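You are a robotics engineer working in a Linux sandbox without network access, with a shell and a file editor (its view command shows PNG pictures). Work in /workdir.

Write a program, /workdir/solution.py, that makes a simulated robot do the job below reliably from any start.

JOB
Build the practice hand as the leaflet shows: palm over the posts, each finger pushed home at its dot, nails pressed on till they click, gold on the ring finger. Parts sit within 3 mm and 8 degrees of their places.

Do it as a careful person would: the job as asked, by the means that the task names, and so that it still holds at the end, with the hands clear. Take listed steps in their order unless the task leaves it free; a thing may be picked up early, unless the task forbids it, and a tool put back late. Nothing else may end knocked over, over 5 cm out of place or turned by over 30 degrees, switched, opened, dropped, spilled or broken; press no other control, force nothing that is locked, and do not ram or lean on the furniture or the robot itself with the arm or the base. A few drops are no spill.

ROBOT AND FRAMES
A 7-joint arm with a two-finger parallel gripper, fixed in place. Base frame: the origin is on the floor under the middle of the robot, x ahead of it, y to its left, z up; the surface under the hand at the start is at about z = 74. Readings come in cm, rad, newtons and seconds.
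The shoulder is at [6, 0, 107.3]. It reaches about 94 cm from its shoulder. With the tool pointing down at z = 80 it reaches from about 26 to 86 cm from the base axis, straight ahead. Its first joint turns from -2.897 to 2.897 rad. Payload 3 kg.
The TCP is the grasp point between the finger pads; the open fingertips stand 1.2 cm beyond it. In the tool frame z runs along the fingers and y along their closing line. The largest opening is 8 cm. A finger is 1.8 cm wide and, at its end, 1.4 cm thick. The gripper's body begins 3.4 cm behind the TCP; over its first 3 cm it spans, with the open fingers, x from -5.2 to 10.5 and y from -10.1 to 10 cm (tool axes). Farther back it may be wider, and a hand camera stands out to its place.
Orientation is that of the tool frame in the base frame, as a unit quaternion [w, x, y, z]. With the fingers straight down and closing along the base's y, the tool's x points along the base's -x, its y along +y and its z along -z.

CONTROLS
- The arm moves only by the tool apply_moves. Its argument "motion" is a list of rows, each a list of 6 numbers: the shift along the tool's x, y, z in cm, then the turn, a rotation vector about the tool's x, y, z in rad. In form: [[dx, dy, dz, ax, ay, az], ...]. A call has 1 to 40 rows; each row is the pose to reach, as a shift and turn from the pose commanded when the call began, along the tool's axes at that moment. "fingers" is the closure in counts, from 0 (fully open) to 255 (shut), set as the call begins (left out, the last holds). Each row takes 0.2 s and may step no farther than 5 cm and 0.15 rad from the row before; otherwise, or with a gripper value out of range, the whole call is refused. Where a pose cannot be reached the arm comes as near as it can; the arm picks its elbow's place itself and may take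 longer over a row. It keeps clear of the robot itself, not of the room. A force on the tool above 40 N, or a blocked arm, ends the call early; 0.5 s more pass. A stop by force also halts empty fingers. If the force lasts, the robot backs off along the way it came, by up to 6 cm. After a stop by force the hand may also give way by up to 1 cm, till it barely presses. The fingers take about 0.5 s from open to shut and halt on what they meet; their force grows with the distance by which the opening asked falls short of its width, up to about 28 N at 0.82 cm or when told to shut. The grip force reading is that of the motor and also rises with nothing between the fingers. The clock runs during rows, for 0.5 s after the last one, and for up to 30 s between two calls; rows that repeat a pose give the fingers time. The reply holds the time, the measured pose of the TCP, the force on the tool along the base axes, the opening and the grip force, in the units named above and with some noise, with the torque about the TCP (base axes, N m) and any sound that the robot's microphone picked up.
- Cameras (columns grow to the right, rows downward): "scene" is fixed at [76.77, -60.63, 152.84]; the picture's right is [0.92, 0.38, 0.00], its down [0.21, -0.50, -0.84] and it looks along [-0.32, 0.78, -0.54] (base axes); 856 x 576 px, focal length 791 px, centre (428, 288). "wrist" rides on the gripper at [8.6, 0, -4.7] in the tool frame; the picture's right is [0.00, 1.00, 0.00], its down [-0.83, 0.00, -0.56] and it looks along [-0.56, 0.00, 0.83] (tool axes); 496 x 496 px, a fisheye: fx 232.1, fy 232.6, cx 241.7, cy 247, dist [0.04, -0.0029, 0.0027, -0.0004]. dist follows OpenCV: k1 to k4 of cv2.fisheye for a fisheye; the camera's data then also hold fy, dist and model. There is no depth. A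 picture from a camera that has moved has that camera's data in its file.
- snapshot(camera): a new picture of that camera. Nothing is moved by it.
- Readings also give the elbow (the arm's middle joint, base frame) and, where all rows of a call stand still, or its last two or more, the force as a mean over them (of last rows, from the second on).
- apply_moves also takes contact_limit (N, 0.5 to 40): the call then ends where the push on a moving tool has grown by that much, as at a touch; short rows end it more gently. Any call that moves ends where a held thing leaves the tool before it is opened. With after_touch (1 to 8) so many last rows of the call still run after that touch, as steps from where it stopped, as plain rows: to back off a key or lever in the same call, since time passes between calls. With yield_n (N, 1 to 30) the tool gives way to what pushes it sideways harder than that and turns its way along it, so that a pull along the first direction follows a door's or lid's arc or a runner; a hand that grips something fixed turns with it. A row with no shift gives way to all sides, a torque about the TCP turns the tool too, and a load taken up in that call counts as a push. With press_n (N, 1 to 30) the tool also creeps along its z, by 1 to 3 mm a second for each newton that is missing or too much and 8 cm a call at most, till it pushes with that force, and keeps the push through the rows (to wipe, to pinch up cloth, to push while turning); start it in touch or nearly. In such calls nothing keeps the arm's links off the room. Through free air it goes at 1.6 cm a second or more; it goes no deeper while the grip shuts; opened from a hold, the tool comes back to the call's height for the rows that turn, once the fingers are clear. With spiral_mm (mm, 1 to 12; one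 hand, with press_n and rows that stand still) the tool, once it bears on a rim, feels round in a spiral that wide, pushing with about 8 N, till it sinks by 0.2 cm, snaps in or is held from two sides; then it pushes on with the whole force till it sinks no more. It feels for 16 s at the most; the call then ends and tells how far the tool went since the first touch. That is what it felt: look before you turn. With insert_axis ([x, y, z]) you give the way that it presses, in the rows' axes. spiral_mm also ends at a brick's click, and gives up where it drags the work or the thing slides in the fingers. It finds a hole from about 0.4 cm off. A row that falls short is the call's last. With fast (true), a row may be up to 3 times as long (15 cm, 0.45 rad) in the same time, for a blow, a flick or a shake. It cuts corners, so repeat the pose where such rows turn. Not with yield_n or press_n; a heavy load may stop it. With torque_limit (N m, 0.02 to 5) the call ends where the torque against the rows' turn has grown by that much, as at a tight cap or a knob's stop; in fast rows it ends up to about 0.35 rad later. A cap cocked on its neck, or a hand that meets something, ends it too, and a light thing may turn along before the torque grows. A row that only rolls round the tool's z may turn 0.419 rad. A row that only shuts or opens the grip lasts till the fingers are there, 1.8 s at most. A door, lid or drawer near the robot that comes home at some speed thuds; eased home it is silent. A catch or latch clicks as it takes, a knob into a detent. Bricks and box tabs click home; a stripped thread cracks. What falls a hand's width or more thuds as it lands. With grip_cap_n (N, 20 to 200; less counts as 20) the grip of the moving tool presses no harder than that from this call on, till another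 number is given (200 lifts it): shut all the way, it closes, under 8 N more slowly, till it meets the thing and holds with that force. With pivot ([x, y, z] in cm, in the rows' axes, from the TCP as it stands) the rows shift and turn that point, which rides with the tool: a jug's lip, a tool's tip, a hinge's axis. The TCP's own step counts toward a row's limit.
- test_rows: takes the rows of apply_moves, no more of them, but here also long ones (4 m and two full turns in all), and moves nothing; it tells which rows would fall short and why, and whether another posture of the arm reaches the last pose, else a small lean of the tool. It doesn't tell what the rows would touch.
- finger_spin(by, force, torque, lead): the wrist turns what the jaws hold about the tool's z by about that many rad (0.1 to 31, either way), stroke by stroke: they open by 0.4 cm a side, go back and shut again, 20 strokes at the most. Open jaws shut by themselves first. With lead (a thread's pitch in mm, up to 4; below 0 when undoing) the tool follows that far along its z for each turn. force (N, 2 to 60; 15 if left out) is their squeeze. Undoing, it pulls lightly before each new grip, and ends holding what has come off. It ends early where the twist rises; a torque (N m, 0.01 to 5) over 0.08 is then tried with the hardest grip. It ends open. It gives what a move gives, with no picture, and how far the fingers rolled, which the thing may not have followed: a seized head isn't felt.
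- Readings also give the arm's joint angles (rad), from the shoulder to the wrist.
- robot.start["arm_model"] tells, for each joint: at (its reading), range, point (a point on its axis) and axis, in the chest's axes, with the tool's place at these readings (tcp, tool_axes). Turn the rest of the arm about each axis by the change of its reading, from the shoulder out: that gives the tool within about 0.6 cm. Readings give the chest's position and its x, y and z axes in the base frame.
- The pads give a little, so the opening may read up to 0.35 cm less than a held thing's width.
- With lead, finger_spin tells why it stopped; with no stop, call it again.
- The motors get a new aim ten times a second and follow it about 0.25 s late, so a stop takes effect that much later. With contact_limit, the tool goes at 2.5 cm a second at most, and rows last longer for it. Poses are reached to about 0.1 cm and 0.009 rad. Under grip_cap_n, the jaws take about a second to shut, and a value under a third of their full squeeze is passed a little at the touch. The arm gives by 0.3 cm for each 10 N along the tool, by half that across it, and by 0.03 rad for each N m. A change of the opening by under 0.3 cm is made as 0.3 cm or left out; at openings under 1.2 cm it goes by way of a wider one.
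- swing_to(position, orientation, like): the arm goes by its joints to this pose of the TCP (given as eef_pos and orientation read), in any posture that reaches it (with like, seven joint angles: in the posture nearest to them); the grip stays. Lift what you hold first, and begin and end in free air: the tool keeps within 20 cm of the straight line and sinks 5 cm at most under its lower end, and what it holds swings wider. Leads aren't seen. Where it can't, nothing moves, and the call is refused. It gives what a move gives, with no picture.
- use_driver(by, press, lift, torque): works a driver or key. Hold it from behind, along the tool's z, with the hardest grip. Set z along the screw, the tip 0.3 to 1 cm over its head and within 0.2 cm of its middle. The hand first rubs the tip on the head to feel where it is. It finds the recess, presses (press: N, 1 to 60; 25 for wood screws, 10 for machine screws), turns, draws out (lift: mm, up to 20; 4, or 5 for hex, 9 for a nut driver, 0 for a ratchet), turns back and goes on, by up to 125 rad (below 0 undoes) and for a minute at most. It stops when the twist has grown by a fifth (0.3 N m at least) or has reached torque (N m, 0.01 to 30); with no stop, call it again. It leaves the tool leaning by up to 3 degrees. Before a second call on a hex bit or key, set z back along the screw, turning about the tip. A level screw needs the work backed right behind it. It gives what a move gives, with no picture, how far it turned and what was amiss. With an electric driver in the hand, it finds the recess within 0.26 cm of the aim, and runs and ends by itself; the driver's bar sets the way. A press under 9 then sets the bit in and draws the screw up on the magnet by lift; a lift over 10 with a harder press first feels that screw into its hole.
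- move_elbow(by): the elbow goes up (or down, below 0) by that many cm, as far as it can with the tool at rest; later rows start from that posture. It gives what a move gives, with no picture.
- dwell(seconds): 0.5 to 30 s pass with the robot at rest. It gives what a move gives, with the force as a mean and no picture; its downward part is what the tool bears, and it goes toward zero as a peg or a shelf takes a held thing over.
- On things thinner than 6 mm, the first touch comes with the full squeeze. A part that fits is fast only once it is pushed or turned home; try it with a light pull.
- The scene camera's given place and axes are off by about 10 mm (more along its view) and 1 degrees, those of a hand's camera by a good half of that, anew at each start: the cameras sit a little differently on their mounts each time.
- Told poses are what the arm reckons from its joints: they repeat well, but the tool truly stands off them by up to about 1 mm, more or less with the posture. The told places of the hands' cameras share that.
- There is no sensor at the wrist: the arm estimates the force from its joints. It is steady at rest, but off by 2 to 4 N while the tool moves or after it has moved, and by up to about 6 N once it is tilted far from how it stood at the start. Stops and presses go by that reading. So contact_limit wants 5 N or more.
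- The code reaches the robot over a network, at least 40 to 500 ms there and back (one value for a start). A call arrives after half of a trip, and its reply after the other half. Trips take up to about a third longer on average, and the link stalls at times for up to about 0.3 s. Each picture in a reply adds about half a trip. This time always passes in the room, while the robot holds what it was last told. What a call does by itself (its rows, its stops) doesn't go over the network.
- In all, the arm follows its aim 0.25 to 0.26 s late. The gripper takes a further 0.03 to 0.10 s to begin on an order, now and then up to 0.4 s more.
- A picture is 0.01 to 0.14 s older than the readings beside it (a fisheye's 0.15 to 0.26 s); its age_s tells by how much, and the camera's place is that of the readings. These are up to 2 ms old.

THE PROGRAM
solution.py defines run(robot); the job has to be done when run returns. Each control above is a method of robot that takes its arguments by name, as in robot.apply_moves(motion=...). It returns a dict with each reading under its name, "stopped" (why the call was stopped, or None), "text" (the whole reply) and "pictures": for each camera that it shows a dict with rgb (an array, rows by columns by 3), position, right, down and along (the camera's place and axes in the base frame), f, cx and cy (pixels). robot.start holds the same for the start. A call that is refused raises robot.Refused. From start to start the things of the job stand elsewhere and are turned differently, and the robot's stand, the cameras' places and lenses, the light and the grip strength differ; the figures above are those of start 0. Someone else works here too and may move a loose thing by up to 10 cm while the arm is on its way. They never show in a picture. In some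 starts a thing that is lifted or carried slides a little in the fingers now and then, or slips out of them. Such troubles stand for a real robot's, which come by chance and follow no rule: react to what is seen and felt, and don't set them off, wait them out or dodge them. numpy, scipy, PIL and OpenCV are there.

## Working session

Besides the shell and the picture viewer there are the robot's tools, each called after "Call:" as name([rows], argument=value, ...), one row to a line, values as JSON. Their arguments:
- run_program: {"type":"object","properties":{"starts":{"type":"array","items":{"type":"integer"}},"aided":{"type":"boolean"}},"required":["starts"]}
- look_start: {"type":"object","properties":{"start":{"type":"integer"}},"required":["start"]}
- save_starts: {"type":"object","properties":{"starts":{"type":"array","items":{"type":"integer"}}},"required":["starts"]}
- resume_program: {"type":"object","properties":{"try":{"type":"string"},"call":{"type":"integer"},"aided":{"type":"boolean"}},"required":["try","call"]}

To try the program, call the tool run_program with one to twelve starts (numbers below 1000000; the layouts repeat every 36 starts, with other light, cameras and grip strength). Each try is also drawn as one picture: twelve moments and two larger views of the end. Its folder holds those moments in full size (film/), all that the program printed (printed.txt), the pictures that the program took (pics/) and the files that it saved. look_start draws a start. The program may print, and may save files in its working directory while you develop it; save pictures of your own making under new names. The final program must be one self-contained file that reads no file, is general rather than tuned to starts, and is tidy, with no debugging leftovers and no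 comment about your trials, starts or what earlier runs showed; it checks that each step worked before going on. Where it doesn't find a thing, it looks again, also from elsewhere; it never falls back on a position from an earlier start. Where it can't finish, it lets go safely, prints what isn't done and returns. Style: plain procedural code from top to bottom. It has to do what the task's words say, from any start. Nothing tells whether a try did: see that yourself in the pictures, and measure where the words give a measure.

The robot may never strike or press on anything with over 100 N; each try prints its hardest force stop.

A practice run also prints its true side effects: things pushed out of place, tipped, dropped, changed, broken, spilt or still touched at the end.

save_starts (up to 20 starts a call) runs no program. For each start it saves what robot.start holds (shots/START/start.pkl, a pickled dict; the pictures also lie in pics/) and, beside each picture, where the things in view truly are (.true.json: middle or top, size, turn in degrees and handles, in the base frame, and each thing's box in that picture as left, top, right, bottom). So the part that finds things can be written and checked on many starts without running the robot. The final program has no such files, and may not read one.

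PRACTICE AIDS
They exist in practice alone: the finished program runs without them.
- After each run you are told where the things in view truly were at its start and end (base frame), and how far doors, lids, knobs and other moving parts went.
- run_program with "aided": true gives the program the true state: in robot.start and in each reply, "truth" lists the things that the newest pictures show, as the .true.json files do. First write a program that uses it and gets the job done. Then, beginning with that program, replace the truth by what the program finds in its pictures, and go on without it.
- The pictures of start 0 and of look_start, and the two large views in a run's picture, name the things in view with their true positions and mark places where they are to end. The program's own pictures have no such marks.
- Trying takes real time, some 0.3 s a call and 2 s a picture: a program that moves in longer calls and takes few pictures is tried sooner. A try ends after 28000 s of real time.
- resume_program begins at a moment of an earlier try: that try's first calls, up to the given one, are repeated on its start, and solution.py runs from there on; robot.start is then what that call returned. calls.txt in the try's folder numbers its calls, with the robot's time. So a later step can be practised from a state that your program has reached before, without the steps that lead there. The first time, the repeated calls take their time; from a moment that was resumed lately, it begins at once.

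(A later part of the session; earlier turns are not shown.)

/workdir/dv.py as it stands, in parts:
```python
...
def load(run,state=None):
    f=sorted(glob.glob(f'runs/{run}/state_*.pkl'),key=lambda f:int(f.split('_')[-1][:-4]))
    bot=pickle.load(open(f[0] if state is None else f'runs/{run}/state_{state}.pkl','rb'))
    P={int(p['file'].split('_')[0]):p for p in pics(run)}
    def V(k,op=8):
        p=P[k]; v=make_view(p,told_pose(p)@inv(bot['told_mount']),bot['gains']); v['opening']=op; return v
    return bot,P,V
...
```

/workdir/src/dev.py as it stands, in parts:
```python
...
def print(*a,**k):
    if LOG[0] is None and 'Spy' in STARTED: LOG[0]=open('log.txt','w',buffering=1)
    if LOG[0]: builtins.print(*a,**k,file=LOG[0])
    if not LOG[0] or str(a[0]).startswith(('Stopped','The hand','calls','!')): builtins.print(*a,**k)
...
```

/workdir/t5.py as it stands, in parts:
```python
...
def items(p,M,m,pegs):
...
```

```bash
cd /workdir && cat src/p3_vision.py
```

```text
# ---------------------------------------------------------------- cameras

def told_pose(picture):
    left, _, right = np.linalg.svd(np.c_[picture['right'], picture['down'], picture['along']])
    pose = frame(*picture['position'])
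    pose[:3, :3] = left @ right
    return pose


def make_view(picture, tool, gains):
    """A picture, smoothed and white-balanced, with its lens and the pose of the tool."""
    image = cv2.GaussianBlur(np.asarray(picture['rgb'], np.float32), (0, 0), 0.6) * np.float32(gains)
    lens = {key: picture[key] for key in ('f', 'fy', 'cx', 'cy', 'dist')}
    return dict(image=image, lens=lens, tool=tool)


def look(bot):
    picture = bot['robot'].snapshot(camera='wrist')['pictures']['wrist']
    view = make_view(picture, told_pose(picture) @ inv(bot['told_mount']), bot['gains'])
    view['opening'] = bot['reply']['width']
    return view


def camera_of(bot, view):
    return view['tool'] @ bot['mount']


def project(lens, points):
    """Pixels of points that are given in the camera's frame."""
    x, y, z = points[..., 0], points[..., 1], points[..., 2]
    radius = np.hypot(x, y) + 1e-9
    angle = np.arctan2(radius, z)
    scale = angle * np.polyval(np.r_[lens['dist'][::-1], 1.0], np.minimum(angle, 1.5) ** 2) / radius
    return np.stack([lens['cx'] + lens['f'] * scale * x, lens['cy'] + lens['fy'] * scale * y], -1)


def in_sight(bot, view, points):
    """Which points (in the camera's frame) are in the picture and not behind the gripper."""
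    pixels = project(view['lens'], points)
    rows, columns = view['image'].shape[:2]
    seen = (pixels[..., 0] > 3) & (pixels[..., 0] < columns - 4) & (pixels[..., 1] > 3) & (pixels[..., 1] < rows - 4)
    seen &= points[..., 2] > np.cos(1.04) * norm(points, axis=-1)
    eye = bot['mount'][:3, 3]
    ray = points @ bot['mount'][:3, :3].T
    forward = np.maximum(-ray[..., 0], 1e-6)
    beyond = forward > eye[0] - 1.0
    height = eye[2] + ray[..., 2] * (eye[0] - 1.0) / forward
    side = np.abs(eye[1] + ray[..., 1] * np.minimum((eye[0] + 1.0) / forward, 1.0))
    jaw = beyond & (height < FINGERTIP + 0.3) & (side > view['opening'] / 2 - 0.15)
    body = beyond & (ray[..., 2] < 0.3 * forward)
    return seen & ~jaw & ~body


def sample(image, pixels, method=cv2.INTER_LINEAR):
    return cv2.remap(image, pixels.astype(np.float32), None, method)


def top_view(bot, view, plane, half, cell, allowed=None):
    """The picture laid on a square of a frame's xy plane, and which of its cells are seen and allowed."""
    steps = cell * np.arange(-round(half / cell), round(half / cell) + 1)
    x, y = np.meshgrid(steps, steps)
    cells = apply(plane, np.stack([x, y, 0 * x], -1))
    points = apply(inv(camera_of(bot, view)), cells)
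    seen = in_sight(bot, view, points)
    if allowed:
        seen[seen] = allowed(cells[seen])
    return sample(view['image'], project(view['lens'], points)), seen


# ---------------------------------------------------------------- colours

def chroma(colours):
    """Log red/green and log green/blue, which shade leaves alone."""
    logs = np.log(np.maximum(colours, 0) + 12)
    return logs[..., 0] - logs[..., 1], logs[..., 1] - logs[..., 2]


def ramp(values, low, high):
    return np.clip((values - low) / (high - low), 0, 1)


def contrast(colours, kind):
    """A measure that is higher inside a patch of this kind than around it."""
    if kind in FINGERS:
        hue = np.radians(FINGERS[kind]['hue'])
        red, yellow = chroma(colours)
        return float(np.cos(hue)) * red + float(np.sin(hue)) * yellow
    if kind == 'brass':
        red, yellow = chroma(colours)
        return 0.3 * red + yellow
    weights = {'hole': (-0.4, -0.4, -0.2), 'white': (0.2, 0.3, 0.5), 'red': (1.0, -1.2, 0.0),
               'gold': (0.3, 0.9, -1.5), 'skin': (1.0, 0.2, -1.0)}[kind]
    return colours @ np.float32(weights) / 100


def spot(values, radius):
    """The mean over a disc less the mean over a ring around it; the radius is in cells."""
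    size = int(np.ceil(1.7 * radius))
    distance = np.hypot(*np.mgrid[-size:size + 1, -size:size + 1]) / radius
    disc, ring = distance < 0.9, (distance > 1.1) & (distance <= 1.7)
    return cv2.filter2D(values, -1, np.float32(disc / disc.sum() - ring / ring.sum()))


def likeness(colours, kind, cell):
    """How much each cell of a top view looks like this kind of thing, from 0 to 1."""
    red, yellow = chroma(colours)
    light = colours.mean(-1)
    if kind in FINGERS:
        red, yellow = spot(red, 0.32 / cell), spot(yellow, 0.32 / cell)
        off = wrap(np.arctan2(yellow, red) - np.radians(FINGERS[kind]['hue']))
        return ramp(np.hypot(red, yellow), 0.06, 0.3) * ramp(np.abs(off), 0.55, 0.3)
    if kind == 'hole':
        disc = cv2.getStructuringElement(cv2.MORPH_ELLIPSE, (2 * round(0.4 / cell) + 1,) * 2)
        filled = cv2.morphologyEx(colours, cv2.MORPH_CLOSE, disc)
        depth = np.log((filled.mean(-1) + 12) / (light + 12))
        return cv2.dilate(ramp(depth, 0.2, 0.5) * likeness(filled, 'skin', cell), np.ones((3, 3)))
    if kind == 'skin':
        warmth = np.minimum(red, yellow) / (1 - 0.45 * ramp(light, 120, 200))
        return ramp(warmth, 0.05, 0.12) * ramp(np.maximum(red, yellow), 0.7, 0.55) * ramp(light, 30, 55)
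    if kind == 'white':
        return ramp(light, 60, 130) * ramp(red, 0.2, 0.12)
    if kind == 'stand':
        return ramp(red - yellow, 0.06, 0.2) * ramp(light, 130, 90) * ramp(red, 0.55, 0.4)
    if kind == 'brass':
        return ramp(yellow, 0.05, 0.45) * ramp(red, 0.0, 0.15)
    if kind == 'red':
        return ramp(red, 0.55, 0.9) * ramp(yellow, 0.35, 0.15)
    return ramp(yellow, 0.4, 0.65) * ramp(red, 0.5, 0.35) * ramp(light, 35, 55)


# ---------------------------------------------------------------- finding things roughly

def spread(kind, weight, points):
    """Probes for one kind of colour; a negative weight asks for its absence."""
    return [(kind, x, y, weight / len(points)) for x, y in points]


def lattice(xs, ys):
    return [(x, y) for x in xs for y in ys]


def find(bot, view, model, guess, within, turn=np.pi, cell=0.1, allowed=None):
    """Looks for a level thing within a distance and an angle of a guess. Gives its pose and a score up to 1.

    The model's groups of probes must all agree. Only cells that suit its very first probe are tried.
    """
    first, x0, y0, _ = model['probes'][0][0]
    anchor = frame(x0, y0, model['centre'][2])
    plane = levelled(guess) @ anchor
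    extent = max(np.hypot(x - x0, y - y0) for group in model['probes'] for _, x, y, _ in group)
    margin, size = int(extent / cell) + 2, int(round(within / cell))
    colours, seen = top_view(bot, view, plane, (size + margin) * cell, cell, allowed)
    maps = {kind: cv2.GaussianBlur(np.float32(likeness(colours, kind, cell) * seen), (0, 0), 1.0)
            for kind in {probe[0] for group in model['probes'] for probe in group}}
    rows, columns = np.nonzero(maps[first][margin:-margin, margin:-margin] > 0.15)
    rows, columns = rows[:, None], columns[:, None]
    yaws = np.linspace(-turn, turn, 2 * int(turn * extent / (2.5 * cell)) + 3)
    cos, sin = np.cos(yaws), np.sin(yaws)
    scores = np.ones((len(rows), len(yaws)), np.float32)
    for group in model['probes']:
        total = sum(np.float32(weight) * maps[kind][rows + margin + np.rint(((x - x0) * sin + (y - y0) * cos) / cell).astype(int),
                                                    columns + margin + np.rint(((x - x0) * cos - (y - y0) * sin) / cell).astype(int)]
                    for kind, x, y, weight in group)
        scores *= np.maximum(total, 0) / sum(max(probe[3], 0) for probe in group)
    xs, ys, yaws = np.broadcast_arrays((columns - size) * cell, (rows - size) * cell, yaws)
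    good = scores > 0.1
    if not good.any():
        return guess, 0.0
    xs, ys, yaws, scores = xs[good], ys[good], yaws[good], scores[good]
    best = np.argmax(scores)
    turns = wrap(yaws - yaws[best])
    weights = ramp(scores / scores[best], 0.9, 1) * (np.hypot(xs - xs[best], ys - ys[best]) < 6 * cell) * (np.abs(turns) < 0.4)
    x, y, more = (np.average(values, weights=weights) for values in (xs, ys, turns))
    return plane @ frame(x, y, 0, yaws[best] + more) @ inv(anchor), float(scores[best])


# ---------------------------------------------------------------- measuring things by their outlines

def outline(points, spacing):
    """Evenly spaced points on the outline of a convex cloud, seen from the origin, and steps along it."""
    ahead = points.mean(0) / norm(points.mean(0))
    across = np.cross([0.0, 1.0, 0.0], ahead)
    flat = np.c_[points @ across, points @ np.cross(ahead, across)] / (norm(across) * points @ ahead)[:, None]
    first = cv2.convexHull(np.float32(100 * flat), returnPoints=False)[:, 0]
    second = np.roll(first, -1)
    lengths = np.r_[0, np.cumsum(norm(flat[second] - flat[first], axis=1))]
    count = max(12, int(lengths[-1] / spacing))
    places = (np.arange(count) + 0.5) * lengths[-1] / count
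    side = np.searchsorted(lengths, places) - 1
    steps = points[second[side]] - points[first[side]]
    return points[first[side]] + steps * ((places - lengths[side]) / np.diff(lengths)[side])[:, None], steps


def trace(bot, view, pose, patch, reach):
    """Searches the picture across the outline of a patch for its edge, up to reach pixels either way."""
    to_camera = inv(camera_of(bot, view)) @ pose
    cloud = apply(to_camera, patch['points'])
    if cloud[:, 2].min() < 1.0:
        return None
    points, steps = outline(cloud, 1.6 / view['lens']['f'])
    pixels = project(view['lens'], points)
    tangents = project(view['lens'], points + 0.01 * steps) - pixels
    normals = np.c_[tangents[:, 1], -tangents[:, 0]] / (norm(tangents, axis=1, keepdims=True) + 1e-12)
    normals *= np.sign(np.sum(normals * (pixels - pixels.mean(0))))
    own = apply(inv(to_camera), points)
    usable = in_sight(bot, view, points)
    if patch.get('whole') and usable.mean() < 0.9:
        return None
    if 'keep' in patch:
        usable &= patch['keep'](own, inv(to_camera)[:3, 3])
    if usable.sum() < 6:
        return None
    own, pixels, normals = own[usable], pixels[usable], normals[usable]
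    offsets = np.arange(-reach - 1.5, reach + 1.6, 0.25)
    colours = sample(view['image'], pixels[:, None] + normals[:, None] * offsets[:, None], cv2.INTER_CUBIC)
    fall = -4 * gaussian_filter1d(contrast(colours, patch['kind']), 2.5, axis=1, order=1, mode='nearest')
    peak = np.argmax(fall[:, 5:-5], axis=1) + 5
    before, top, after = (fall[np.arange(len(peak)), peak + shift] for shift in (-1, 0, 1))
    offset = offsets[peak] + 0.25 * np.clip(0.5 * (before - after) / np.minimum(before - 2 * top + after, -1e-9), -1, 1)
    sharp = (top >= before) & (top >= after) & (top > max(0.3 * np.percentile(top, 75), 0.015))
    return dict(view=view, patch=patch, points=own[sharp], normals=normals[sharp], sought=len(own),
                edges=(pixels + normals * offset[:, None])[sharp])


def misfit(edge, to_camera):
    """How far the model's outline lies outside the traced edge, in pixels."""
    gaps = np.sum((project(edge['view']['lens'], apply(to_camera, edge['points'])) - edge['edges']) * edge['normals'], 1)
    return gaps - gaps.mean() if edge['patch'].get('whole') and len(gaps) else gaps


def solve(residuals, play, softness):
    """Robust Gauss-Newton from zero; play holds each parameter's likely size, 0 for a fixed one."""
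    play = np.asarray(play, float)
    free = np.flatnonzero(play)
    values = np.zeros(len(play))
    for _ in range(5):
        errors = residuals(values)
        slopes = np.stack([(residuals(values + 1e-4 * np.eye(len(play))[k]) - errors) / 1e-4 for k in free], 1)
        weighted = slopes.T / (1 + (errors / softness) ** 2)
        stiffness = 1 / play[free] ** 2
        values[free] -= np.linalg.solve(weighted @ slopes + np.diag(stiffness), weighted @ errors + stiffness * values[free])
    return values


def measure(bot, views, model, pose, play, reaches=(4, 2.5, 1.5)):
    """Fits a model's outlines to the views. Gives the pose, the share of outline found, and the edges."""
    centre = frame(*model['centre'])
    for reach in reaches:
        edges = [trace(bot, view, pose, patch, reach) for view in views for patch in model['patches']]
        edges = [edge for edge in edges if edge]
        if sum(len(edge['points']) for edge in edges) < 12:
            return pose, 0.0, []
        cameras = [inv(camera_of(bot, edge['view'])) for edge in edges]

        def residuals(values):
            moved = pose @ centre @ twist(values) @ inv(centre)
            return np.concatenate([misfit(edge, camera @ moved) for edge, camera in zip(edges, cameras)])

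        pose = pose @ centre @ twist(solve(residuals, play, max(0.5, reach / 3))) @ inv(centre)
    found = sum(np.sum(np.abs(misfit(edge, camera @ pose)) < 1.0) for edge, camera in zip(edges, cameras))
    return pose, found / sum(edge['sought'] for edge in edges), edges


LYING = (1, 1, 0, 0, 0, 0.2)                 # the play of a thing on a known surface
LEVEL = (1, 1, 0.5, 0, 0, 0.2)               # ... of a level thing at any height
LOOSE = (1, 1, 0.5, 0.2, 0.2, 0.2)
SLIDING = (1, 0, 0.5, 0, 0.2, 0)             # ... of a thing between the pads


# ---------------------------------------------------------------- what the things look like

def circle(x, y, z, radius):
    angles = np.linspace(0, 2 * np.pi, 24, endpoint=False)
    return np.c_[x + radius * np.cos(angles), y + radius * np.sin(angles), z + 0 * angles]


def dot_patch(name, x, y, z):
    dome = [circle(x, y, z + 0.1 * np.sin(angle), 0.32 * np.cos(angle)) for angle in (0, 0.5, 0.9, 1.3)]
    return dict(kind=name, points=np.concatenate(dome), whole=True)


def cuff_edges(points, eye):
    """The edges of the cuff's top that stand against the background, short of its corners."""
    half = np.array(CUFF[:2]) / 2
    near_edge = np.abs(points[:, :2]) > half - 0.25
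    side_hidden = np.sign(points[:, :2]) * eye[:2] < half
    return np.any(near_edge & side_hidden & (np.abs(points[:, :2]) > half - 1e-3), axis=1) & ~np.all(near_edge, axis=1)


def palm_model():
    dots = [dot_patch(name, *finger['knuckle']) for name, finger in FINGERS.items()]
    top = np.array([(x * CUFF[0] / 2, y * CUFF[1] / 2, CUFF[2]) for x, y in lattice((-1, 1), (-1, 1))])
    probes = [spread('skin', 1, [(-6.6, 0), (-5.6, -3.6)] + lattice((-8.2, -5), (-2, 0, 2)))
              + spread('white', 1, lattice((-2, 0, 2), (-1.6, 1.6)))
              + spread('skin', -1, lattice((-2, 0, 2), (-1.6, 1.6)) + [(-12.3, 0), (-8.8, -5.4), (-6, 5), (-3, -5.5)]),
              [('skin', -6.6, 0, 1.0)] + [(name, *finger['knuckle'][:2], 1.0) for name, finger in FINGERS.items()]]
    return dict(centre=(-5, 0, 2.1), probes=probes, patches=dots + [dict(kind='white', points=top, keep=cuff_edges)])


def held_palm_model():
    """The palm as it hangs in the jaws, where the holes in its cuff show dark."""
    holes = [dict(kind='hole', points=circle(x, 0, CUFF[2], 0.44), whole=True) for x in (-POST_PITCH / 2, POST_PITCH / 2)]
    return dict(centre=(-1.2, 0, 1.8), patches=palm_model()['patches'] + holes)


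def finger_model(name):
    length = FINGERS[name]['length']
    along = np.linspace(-1.7, 1.7 - length, 4)
    probes = [[(name, -DOT_INSET, 0, 1.0)], [('hole', HOLE_INSET - length, 0, 1.0), ('skin', -length / 2, 0, 0.4)],
              spread('skin', 1, lattice(along, (-0.25, 0.25)) + [(0.4 - length, 0)])
              + spread('skin', -0.5, lattice(along, (-1.7, 1.7)) + [(-length - 1.2, 0)])]
    hole = dict(kind='hole', points=circle(HOLE_INSET - length, 0, HOLE_HEIGHT, 0.19), whole=True)
    return dict(centre=(-length / 2, 0, 1.4), probes=probes, patches=[dot_patch(name, -DOT_INSET, 0, DOT_HEIGHT), hole])


def rolled_finger_model(name):
    """A finger on its side or its back, of which only the shape shows."""
    length = FINGERS[name]['length']
    along = np.linspace(-0.7, 0.7 - length, 6)
    probes = (spread('skin', 1, [(-length / 2, 0)] + lattice(along, (-0.35, 0.35)))
              + spread('skin', -0.7, lattice(along, (-1.4, 1.4))) + spread('skin', -0.3, [(0.7, 0), (-0.7 - length, 0)]))
    return dict(centre=(-length / 2, 0, 0.8), probes=[probes])


def nail_model(colour):
    arch = np.linspace(0, np.pi, 11)
    shell = [np.c_[x + 0 * arch, half * np.cos(arch), 0.02 + (top - 0.02) * np.sin(arch)] for x, half, top in NAIL_SECTIONS]
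    rim = [[(x, 0.9 * half, -0.06), (x, -0.9 * half, -0.06)] for x, half, _ in NAIL_SECTIONS]
    inside = [(x, side * (half - 0.15)) for x, half, _ in NAIL_SECTIONS[2:9] for side in (-1, 1)] + [(0.55, 0), (-1.75, 0)]
    outside = [(x, side * (half + 0.25)) for x, half, _ in NAIL_SECTIONS[1:10] for side in (-1, 1)] + [(1.05, 0), (-2.25, 0)]
    return dict(centre=(-0.6, 0, 0.2), probes=[spread(colour, 1, [(-0.6, 0)] + inside) + spread(colour, -1, outside)],
                patches=[dict(kind=colour, points=np.concatenate(shell + rim))])


def posts_model():
    """The two posts, in the frame that the palm will have on them."""
    places = (-POST_PITCH / 2, POST_PITCH / 2)
    patches = [dict(kind='brass', points=np.concatenate([circle(x, 0, 0.15, 0.36), circle(x, 0, POST_HEIGHT - 0.45, 0.36),
                                                         circle(x, 0, POST_HEIGHT - 0.1, 0.25)])) for x in places]
    probes = [spread('brass', 1, [(x + shift, 0) for shift in (0, -0.5, 0.5)]) + spread('brass', -0.5, [(x, -1.0), (x, 1.0)])
              for x in places]
    return dict(centre=(0, 0, POST_HEIGHT / 2), probes=probes, patches=patches)


def stand_model():
    x, y = STAND_SIZE[0] / 2, STAND_SIZE[1] / 2
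    spots = np.linspace(-0.8, 0.8, 5)

    def rim(out):
        return lattice((-x - out, x + out), y * spots) + lattice(x * spots, (-y - out, y + out))

    probes = [spread('stand', 0.5, [(-6.0, -9.0)] + rim(-5)) + spread('stand', 1, rim(-0.8)) + spread('stand', -1, rim(1.2))]
    return dict(centre=(0, 0, 0), probes=probes)


def model_of(name):
    if name == 'palm':
        return palm_model()
    return finger_model(name) if name in FINGERS else nail_model(name.split()[0])


def seat_of(name):
    """Where a finger belongs, in the palm's frame."""
    finger = FINGERS[name]
    return frame(*finger['knuckle'][:2], 0, np.radians(finger['angle'])) @ frame(-KNUCKLE_INSET)


def bed_of(name):
    """Where a nail belongs, in its finger's frame."""
    return frame(HOLE_INSET - FINGERS[name]['length'], 0, HOLE_HEIGHT)
```

```bash
cd /workdir && cat runs/034_start36/printed.txt | cut -c1-330; echo; grep -v "^!" runs/034_start36/log.txt | cut -c1-170 | sed -n 1,150p
```

```text
! after [57.5  17.61 81.77] w 7.96 gf 0.0 F [-1.8, 1.4, 1.2] board [54.8, 20.3, 75.0] [([52.4, 17.4, 74.9], 17)]
! after [58.21 16.99 81.29] w 7.97 gf 0.2 F [-0.7, 0.6, 1.5] board [52.1, 22.2, 75.0] [([52.7, 17.3, 75.0], 27)]
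! after [57.23 17.68 81.37] w 7.99 gf 0.0 F [-1.5, 2.2, 0.7] board [49.4, 23.4, 75.0] [([51.8, 17.7, 75.0], 27)]
! the jaws met something on the way down to the red nail 2
! the arm did not get where it was sent (stopped in row 17: the arm was blocked (forearm on something outside); the commanded pose is now the measured one)
! the red nail 2 is not to be found
Traceback (most recent call last):
  File "solution.py", line 1595, in run
    lift_elbow(bot); turn_over(bot,name); lift_elbow(bot); locate(bot,name); show('after')
                                                           ~~~~~~^^^^^^^^^^
  File "solution.py", line 860, in locate
    raise Lost('the %s is not to be found' % name)
<run_path>.Lost: the red nail 2 is not to be found

During handling of the above exception, another exception occurred:

Traceback (most recent call last):
  File "solution.py", line 1597, in run
    except Trouble as t: print('!',t); get_clear(bot); locate(bot,name)
                                                       ~~~~~~^^^^^^^^^^
  File "solution.py", line 860, in locate
    raise Lost('the %s is not to be found' % name)
<run_path>.Lost: the red nail 2 is not to be found

   elbow [21. 18. 16.] [ 1.2  0.9 -1.   1.9  1.1  1.2 -0.8]
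   lifted [23.  6. 23.] [ 0.6  0.6 -0.4  2.   0.6  0.9 -0.5] None
   elbow [22.  1. 24.] [ 0.3  0.5 -0.   2.2  0.3  0.7 -2.6]
   pinch 1.37 1.38 2.0
   trail -1.3 1.38 2.3 [2.2, 1.1, 4.0]
   trail -0.5 1.38 2.4 [1.9, -0.2, 0.9]
   trail 0.2 1.38 1.9 [2.4, 0.6, 0.8]
   trail 0.9 1.38 2.1 [2.1, 0.9, 1.5]
   trail 1.6 1.38 2.3 [2.1, 0.7, 1.3]
   trail 2.0 1.38 1.9 [0.9, -0.1, 0.3]
   trail 2.4 1.38 1.9 [-0.3, -0.5, 1.6]
   trail 2.8 1.38 2.1 [-0.3, 1.6, -0.3]
   trail 3.2 1.38 1.1 [-0.5, 0.0, 1.4]
   elbow [20.  1. 26.] [ 0.4  0.4 -0.1  2.4  0.1  0.3 -2.3]
   inspect red nail 2 [0.88 0.91] (51.77 17.62 75.10 | 152.2)
   loose fit 0.97 (51.85 17.53 75.17 | 150.4 lean -2.7 -16.1)
   pin shows -0.0
   inspected red nail 2  (51.85 17.53 75.10 | 150.9 lean -0.1 -14.0) err (-0.58 0.36 0.40 | 10.9 lean -0.1 -14.0)
   plan red nail 2 cost 0.0 own 0.0 turn 0 slide 0.0 (-0.20 0.00 1.03 | -0.0) [True]
   confirm red nail 2 0.72 (-0.02 -0.10 0.00 | -2.1)
   gripped red nail 2 1.21 (0.02 0.04 -0.00 | -0.1 lean 0.1 -0.0)
      #31 {'contact_limit': 5} [54.36, 16.32, 76.12] F [-0.3, 1.4, 2.0] w 1.21 row 10: changed by as much as was asked; 
      #32 {'contact_limit': 5} [54.36, 16.38, 76.12] F [-0.4, 0.2, 2.0] w 1.21 row 4: changed by as much as was asked;  
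   set down red nail 2 (-0.02 -0.01 -0.01 | -0.0 lean 0.1 -0.2)
   inspect red nail 2 [0.84 0.9 ] (54.27 16.30 75.10 | -31.9)
   loose fit 0.99 (54.28 16.25 75.20 | -33.8 lean -2.5 -17.0)
   pin shows -0.0
   inspected red nail 2  (54.30 16.26 75.10 | -32.0 lean -0.4 -14.0) err (-0.30 -0.11 0.10 | -2.0 lean -0.4 -14.0)
   elbow [23.  9. 22.] [ 0.7  0.6 -0.5  2.   0.7  1.  -0.6]
   elbow [21.  4. 24.] [ 0.6  0.5 -0.2  2.3  0.3  0.4 -2.5]
   pinch 1.37 1.38 2.0
   trail -1.3 1.38 2.3 [3.1, -0.3, 14.3]
   trail -0.5 1.38 2.3 [3.3, -0.8, 19.2]
   trail 0.2 1.38 2.4 [8.3, -4.3, 23.4]
   trail 0.9 1.38 2.2 [9.5, -5.2, 31.1]
   trail 1.6 1.38 2.5 [10.3, -4.1, 35.7]
   trail 2.0 1.28 37.3 [3.3, 0.1, 17.8]
   elbow [19. 24. 10.] [ 1.8  1.1 -1.   2.6  0.3 -0.1 -1.8]
   lifted [22.  8. 23.] [ 1.3  0.6 -0.8  2.4 -1.6  0.4 -0.4] None
   inspect red nail 2 [0.82 0.87] (52.70 17.17 74.48 | 144.0)
   loose fit 0.94 (53.16 16.78 75.10 | -36.8 lean 1.3 -9.9)
   pin shows -0.0
   inspected red nail 2  (53.13 16.76 75.10 | -38.7 lean 0.5 -14.0) err (0.05 -0.23 0.60 | -6.7 lean 0.5 -14.0)
   plan red nail 2 cost 0.0 own 0.0 turn 0 slide 0.0 (-0.20 0.00 1.03 | -0.0) [True]
   confirm red nail 2 0.63 (0.18 -0.05 0.00 | 0.4)
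   gripped red nail 2 1.16 (-0.00 0.02 0.00 | 0.1 lean -0.1 -0.1)
      #65 {'contact_limit': 5} [54.35, 16.39, 76.16] F [0.5, 0.7, 1.8] w 1.14 row 8: changed by as much as was asked;  
      #66 {'contact_limit': 5} [54.35, 16.4, 76.15] F [0.5, 0.4, 1.6] w 1.12 row 4: changed by as much as was asked;  
   set down red nail 2 (-0.05 0.00 0.02 | -0.2 lean 0.0 -0.1)
   inspect red nail 2 [0.83 0.87] (54.24 16.30 75.10 | -28.3)
   loose fit 0.84 (54.29 16.26 75.07 | -28.3 lean 2.2 -7.0)
   pin shows -0.0
   inspected red nail 2  (54.23 16.22 75.10 | -31.4 lean 0.8 -14.0) err (-0.01 -0.26 0.60 | -6.4 lean 0.8 -14.0)
   elbow [23.  5. 23.] [ 0.5  0.5 -0.3  2.   0.6  0.9 -0.5]
   elbow [21. -0. 25.] [ 0.3  0.4  0.   2.4  0.1  0.4 -2.3]
   pinch 1.37 1.36 1.2
   trail -1.3 1.36 1.3 [2.9, -1.4, 14.2]
   trail -0.5 1.36 2.1 [7.5, -0.3, 19.0]
   trail 0.2 1.36 1.9 [6.6, -2.8, 24.0]
   trail 0.9 1.36 1.5 [10.7, -7.5, 28.7]
   trail 1.6 1.36 1.8 [11.2, -10.4, 35.4]
   trail 2.0 1.33 0.0 [-0.8, -0.3, 19.7]
   trail 2.4 1.33 0.4 [5.5, -4.3, 20.8]
   trail 2.8 1.36 1.4 [0.1, -3.8, 23.6]
   trail 3.2 1.33 0.7 [-0.1, 0.1, 19.6]
   elbow [20.  4. 26.] [ 0.8  0.4 -0.4  2.5 -0.3  0.1 -1.8]
   inspect red nail 2 [0.76 0.79] (51.97 17.47 74.19 | 154.0)
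   loose fit 0.86 (52.33 17.31 75.07 | -25.6 lean 1.6 -6.6)
   pin shows -0.0
   inspected red nail 2  (52.27 17.28 75.10 | -28.4 lean 0.7 -14.0) err (-0.00 -0.21 0.60 | -6.4 lean 0.7 -14.0)
   plan red nail 2 cost 0.0 own 0.0 turn 0 slide 0.0 (-0.20 0.00 1.03 | -0.0) [True]
   confirm red nail 2 0.63 (0.18 -0.01 -0.00 | 1.2)
      #97 {'contact_limit': 8} [51.82, 17.46, 77.07] F [0.3, -0.6, 2.4] w 2.74 row 4: changed by as much as was asked;  
      #98 {'contact_limit': 8} [51.84, 17.47, 77.05] F [-1.2, 0.2, 3.2] w 2.74 row 2: changed by as much as was asked;  
   inspect red nail 2 [0.8  0.88] (52.40 17.41 75.25 | -24.9)
   loose fit 0.97 (52.48 17.32 75.06 | -21.3 lean 27.6 -12.5)
   pin shows -0.0
   inspected red nail 2  (52.44 17.27 75.10 | -27.8 lean 1.6 -13.9) err (-0.03 -0.24 0.60 | -5.8 lean 1.6 -13.9)
   elbow [22.  8. 23.] [ 0.8  0.6 -0.5  2.1  0.7  0.9 -0.6]
   elbow [20.  3. 25.] [ 0.6  0.4 -0.1  2.4  0.3  0.3 -2.6]
   pinch 1.37 1.39 0.0
   pinch 1.36 1.39 0.2
   pinch 1.35 1.39 0.0
   pinch 1.34 1.34 2.0
      #114 {} [51.71, 17.57, 77.4] F [1.3, 2.0, 2.9] w 1.34 row 17: the arm was blocked (forearm on  
   inspect red nail 2 [0.88 0.88] (52.42 19.22 75.10 | -168.3)
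   loose fit 1.0 (52.49 19.19 74.99 | -169.7 lean 2.2 -5.9)
   pin shows 0.72
   inspected red nail 2 UPSET (52.50 19.20 74.93 | -169.7) err (-1.22 -0.09 0.03 | -179.7)
   elbow [20. 20. 15.] [ 1.3  1.  -1.1  2.   1.2  1.3 -0.8]
   lifted [22.  5. 24.] [ 0.5  0.5 -0.3  2.1  0.6  0.8 -0.5] None
   elbow [22.  4. 24.] [ 0.7  0.5 -0.1  2.4  0.7 -0.1 -0.3]
   pinch 1.37 1.34 1.2
   trail -1.3 1.34 0.0 [-0.8, 1.8, 2.0]
   trail -0.5 1.34 0.1 [-2.1, 2.0, 1.1]
   trail 0.2 1.33 0.1 [-3.1, 2.5, 3.6]
   trail 0.9 1.34 0.1 [-3.4, 1.4, 5.9]
   trail 1.6 1.33 0.1 [-3.0, 1.6, 6.6]
   trail 2.0 1.34 0.5 [-3.6, 0.3, 1.4]
   trail 2.4 1.34 0.0 [-1.7, 0.6, 0.0]
   trail 2.8 1.34 0.1 [-0.4, 0.9, 1.6]
   trail 3.2 1.34 1.2 [-1.0, 0.4, 1.9]
   elbow [22.  8. 23.] [ 0.9  0.5 -0.5  2.2  0.5  0.5 -0.1]
   inspect red nail 2 [0.76 0.78] (56.41 17.95 75.10 | 111.1)
   loose fit 0.39 (55.76 18.44 77.95 | -32.5 lean -4.0 -53.3)
   search red nail 2 0.79 (56.37 17.92 75.70 | 109.2)
   inspect red nail 2 [0.79 0.78] (56.20 18.05 75.70 | 110.5)
   loose fit 0.43 (55.30 18.09 77.63 | 145.4 lean 7.2 52.3)
   search red nail 2 0.77 (56.41 17.87 75.70 | 108.8)
   inspect red nail 2 [0.78 0.79] (56.20 18.07 75.70 | 111.0)
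   loose fit 0.44 (55.89 17.81 78.30 | -38.3 lean -4.1 -48.0)
   search red nail 2 0.79 (56.40 17.85 75.70 | 108.1)
   inspect red nail 2 [0.78 0.79] (56.20 18.07 75.70 | 110.9)
   loose fit 0.42 (55.31 18.13 77.54 | 146.7 lean 7.0 51.5)
   search red nail 2 0.77 (56.41 17.90 75.70 | 108.4)
   inspect red nail 2 [0.79 0.79] (56.21 18.06 75.70 | 111.7)
   loose fit 0.43 (55.36 18.11 77.66 | 144.9 lean 7.0 52.7)
   search red nail 2 0.79 (56.41 17.87 75.70 | 108.5)
   inspect red nail 2 [0.77 0.8 ] (56.18 18.05 75.70 | 110.6)
   loose fit 0.44 (55.30 18.08 77.67 | 145.6 lean 7.5 52.2)
   search red nail 2 0.78 (56.37 17.88 75.70 | 109.0)
```

```bash
cd /workdir && ls runs/034_start36/pics | tail -3; ls runs/034_start36/pics | wc -l; cat showc.py | head -40
```

```text
626_wrist.png
629_wrist.json
629_wrist.png
78
import sys
from tools import *
run=sys.argv[1]; a=int(sys.argv[2]); b=int(sys.argv[3]); step=int(sys.argv[4]) if len(sys.argv)>4 else 1; crop=int(sys.argv[5]) if len(sys.argv)>5 else 0
P=[p for p in pics(run) if a<=int(p['file'].split('_')[0])<=b]
if len(sys.argv)>6:
    c=np.array(eval(sys.argv[6])); P=[p for p in P if np.linalg.norm(p['position'][:2]-c[:2])<c[2]]
P=P[::step][:12]; cy=220
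ims=[p['rgb'][max(cy-crop,0):max(cy-crop,0)+2*crop,242-crop:242+crop] if crop else p['rgb'] for p in P]
sheet([label(up(i.copy(),300/i.shape[1]),p['file'].split('_')[0]) for i,p in zip(ims,P)],4,'tmp/a.png')
```

```bash
cd /workdir && ls runs/034_start36/pics | grep png | tr '\n' ' '; python3 showc.py 034_start36 500 580 1 130
```

```text
449_wrist.png 469_wrist.png 471_wrist.png 472_wrist.png 474_wrist.png 486_wrist.png 488_wrist.png 505_wrist.png 507_wrist.png 508_wrist.png 510_wrist.png 522_wrist.png 524_wrist.png 543_wrist.png 545_wrist.png 546_wrist.png 548_wrist.png 554_wrist.png 556_wrist.png 571_wrist.png 573_wrist.png 593_wrist.png 595_wrist.png 597_wrist.png 599_wrist.png 601_wrist.png 603_wrist.png 605_wrist.png 607_wrist.png 609_wrist.png 612_wrist.png 614_wrist.png 616_wrist.png 618_wrist.png 620_wrist.png 622_wrist.png 624_wrist.png 626_wrist.png 629_wrist.png 
```

View /workdir/tmp/a.png

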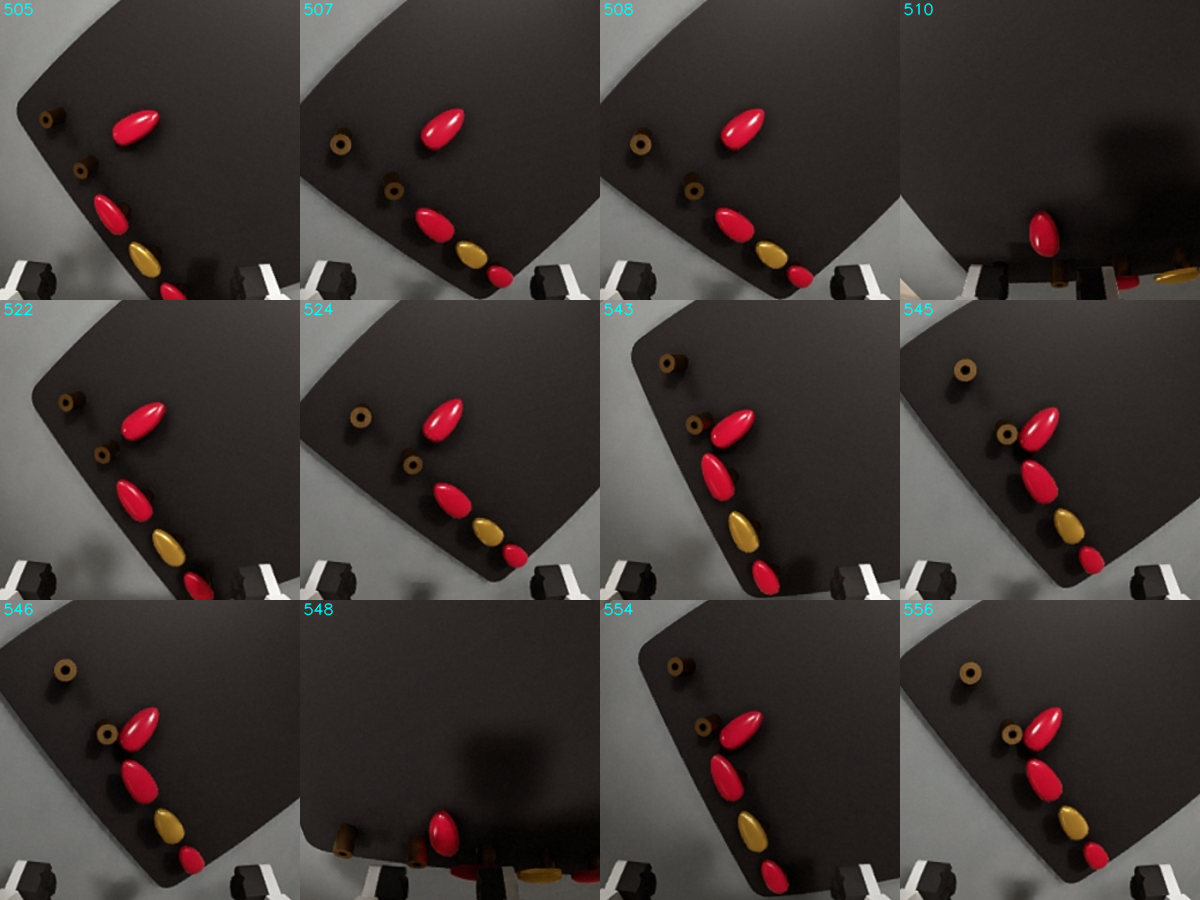

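```bash
cd /workdir && python3 showc.py 034_start36 571 612 1 110
```

```text
(no output)
```

View /workdir/tmp/a.png

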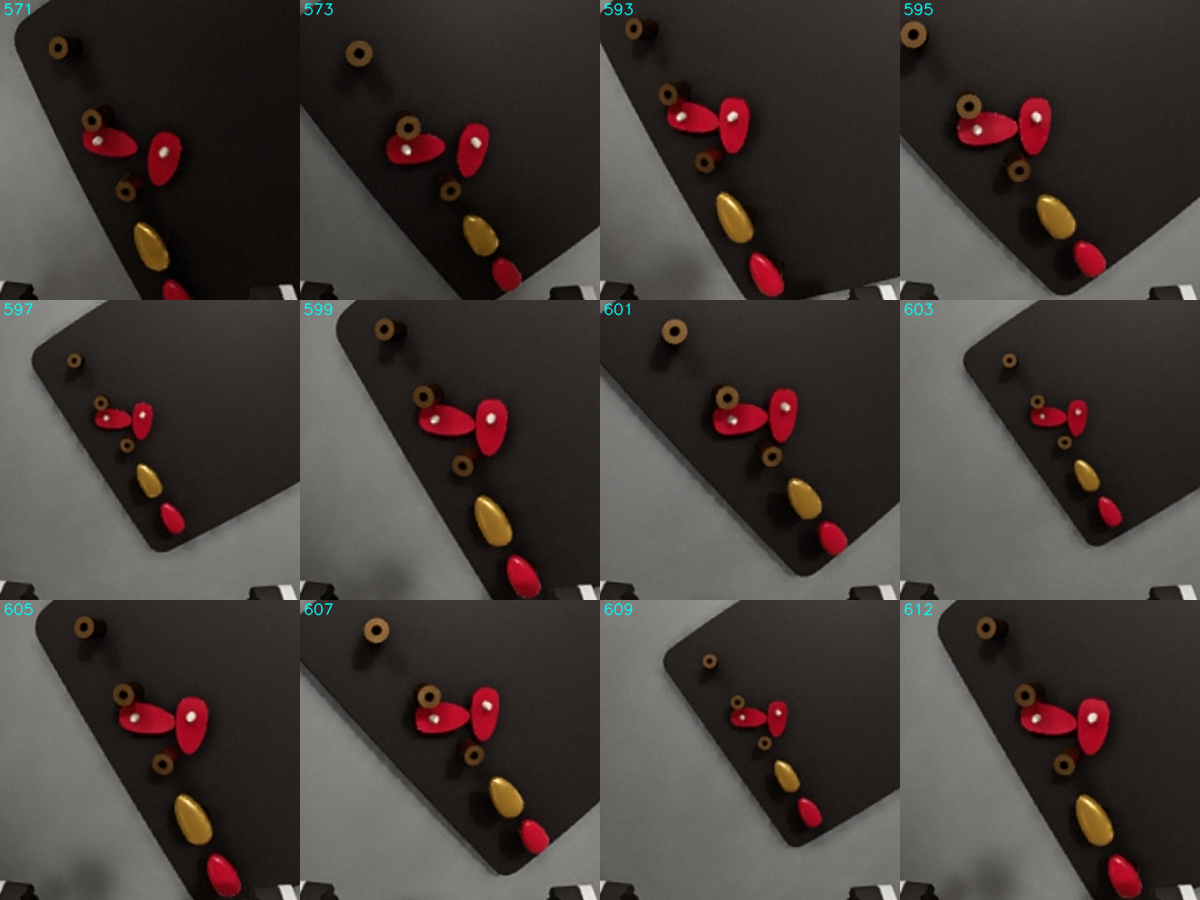

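```bash
cd /workdir && cat tools.py | head -40; ls shots | tr '\n' ' '; ls shots/0 shots/0/pics; python3 - <<'E'
import json,glob
for f in sorted(glob.glob('shots/0/pics/*true.json')):
    d=json.load(open(f)); print(f)
    for t in (d if isinstance(d,list) else d['things']): print({k:v for k,v in t.items() if k not in('box',)})
    break
E
```

```text
import pickle, json, numpy as np, cv2
from PIL import Image
def sheet(ims, cols, path):
    h=max(i.shape[0] for i in ims); w=max(i.shape[1] for i in ims)
    rows=(len(ims)+cols-1)//cols
    S=np.zeros((rows*h,cols*w,3),np.uint8)
    for k,i in enumerate(ims):
        S[(k//cols)*h:(k//cols)*h+i.shape[0],(k%cols)*w:(k%cols)*w+i.shape[1]]=i
    Image.fromarray(S).save(path)
def start(n): return pickle.load(open(f'/workdir/shots/{n}/start.pkl','rb'))
def truth(n,cam='scene'): return json.load(open(f'/workdir/shots/{n}/pics/000_{cam}.true.json'))['things']
import glob, os
from scipy.spatial.transform import Rotation as Ro
np.set_printoptions(precision=3,suppress=True,linewidth=200)
def pics(run,cam='wrist'):
    out=[]
    for f in sorted(glob.glob(f'/workdir/runs/{run}/pics/*_{cam}.png'),key=lambda f:int(os.path.basename(f).split('_')[0])):
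        p=json.load(open(f[:-4]+'.json'))
        p={k:(np.array(v) if isinstance(v,list) else v) for k,v in p.items()}
        p['rgb']=np.array(Image.open(f).convert('RGB')); p['file']=os.path.basename(f); out.append(p)
    return out
def label(im,t):
    im=np.ascontiguousarray(im); cv2.putText(im,str(t),(3,14),0,.5,(0,255,255),1,cv2.LINE_AA); return im
def up(im,k): return cv2.resize(im,None,fx=k,fy=k,interpolation=cv2.INTER_CUBIC if k>1 else cv2.INTER_AREA)
0 1 10 11 12 13 14 15 16 17 18 19 2 20 21 22 23 24 25 26 27 28 29 3 30 31 32 33 34 35 4 5 6 7 8 9 shots/0:
pics
start.pkl

shots/0/pics:
000_scene.json
000_scene.png
000_scene.true.json
000_wrist.json
000_wrist.png
000_wrist.true.json
shots/0/pics/000_scene.true.json
{'name': 'practice stand', 'centre': [35.7, 43.9, 76.2], 'size': [25.0, 27.0, 4.5], 'yaw': -52.0, 'tilt': 0, 'foot_top_z': [74.0, 78.5]}
{'name': 'practice palm', 'centre': [51.4, 21.8, 75.9], 'size': [10.7, 15.6, 2.7], 'yaw': 162.0, 'tilt': 0, 'foot_top_z': [74.6, 77.3]}
{'name': 'practice ring finger', 'centre': [11.5, 71.2, 75.4], 'size': [1.7, 7.6, 1.6], 'yaw': -40.0, 'tilt': 0, 'foot_top_z': [74.6, 76.2]}
{'name': 'practice thumb', 'centre': [14.8, 68.1, 75.4], 'size': [1.9, 5.4, 1.6], 'yaw': -47.0, 'tilt': 0, 'foot_top_z': [74.6, 76.2]}
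{'name': 'practice middle finger', 'centre': [17.9, 65.3, 75.4], 'size': [1.7, 8.3, 1.6], 'yaw': -43.0, 'tilt': 0, 'foot_top_z': [74.6, 76.2]}
{'name': 'practice little finger', 'centre': [20.9, 62.5, 75.4], 'size': [1.6, 6.0, 1.6], 'yaw': -38.0, 'tilt': 0, 'foot_top_z': [74.6, 76.2]}
{'name': 'practice index finger', 'centre': [24.3, 59.4, 75.4], 'size': [1.7, 7.0, 1.6], 'yaw': -45.0, 'tilt': 0, 'foot_top_z': [74.6, 76.2]}
{'name': 'practice nail', 'centre': [56.8, 10.0, 76.0], 'size': [1.4, 2.7, 0.9], 'yaw': -32.0, 'tilt': 0, 'foot_top_z': [75.5, 76.5]}
{'name': 'practice nail', 'centre': [58.7, 13.1, 76.0], 'size': [1.4, 2.7, 0.9], 'yaw': -32.0, 'tilt': 0, 'foot_top_z': [75.5, 76.5]}
{'name': 'practice nail', 'centre': [60.6, 16.1, 76.0], 'size': [1.4, 2.7, 0.9], 'yaw': -32.0, 'tilt': 0, 'foot_top_z': [75.5, 76.5]}
{'name': 'practice nail', 'centre': [62.5, 19.2, 76.0], 'size': [1.4, 2.7, 0.9], 'yaw': -32.0, 'tilt': 0, 'foot_top_z': [75.5, 76.5]}
{'name': 'practice nail', 'centre': [64.5, 22.2, 76.0], 'size': [1.4, 2.7, 0.9], 'yaw': -32.0, 'tilt': 0, 'foot_top_z': [75.5, 76.5]}
{'name': 'palm board', 'centre': [54.8, 20.4, 75.0], 'size': [21.0, 20.0, 2.0], 'yaw': -32.0, 'tilt': 0, 'foot_top_z': [74.0, 76.0]}
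{'name': 'finger board', 'centre': [17.9, 65.3, 74.3], 'size': [23.0, 13.0, 0.6], 'yaw': -43.0, 'tilt': 0, 'foot_top_z': [74.0, 74.6]}
```

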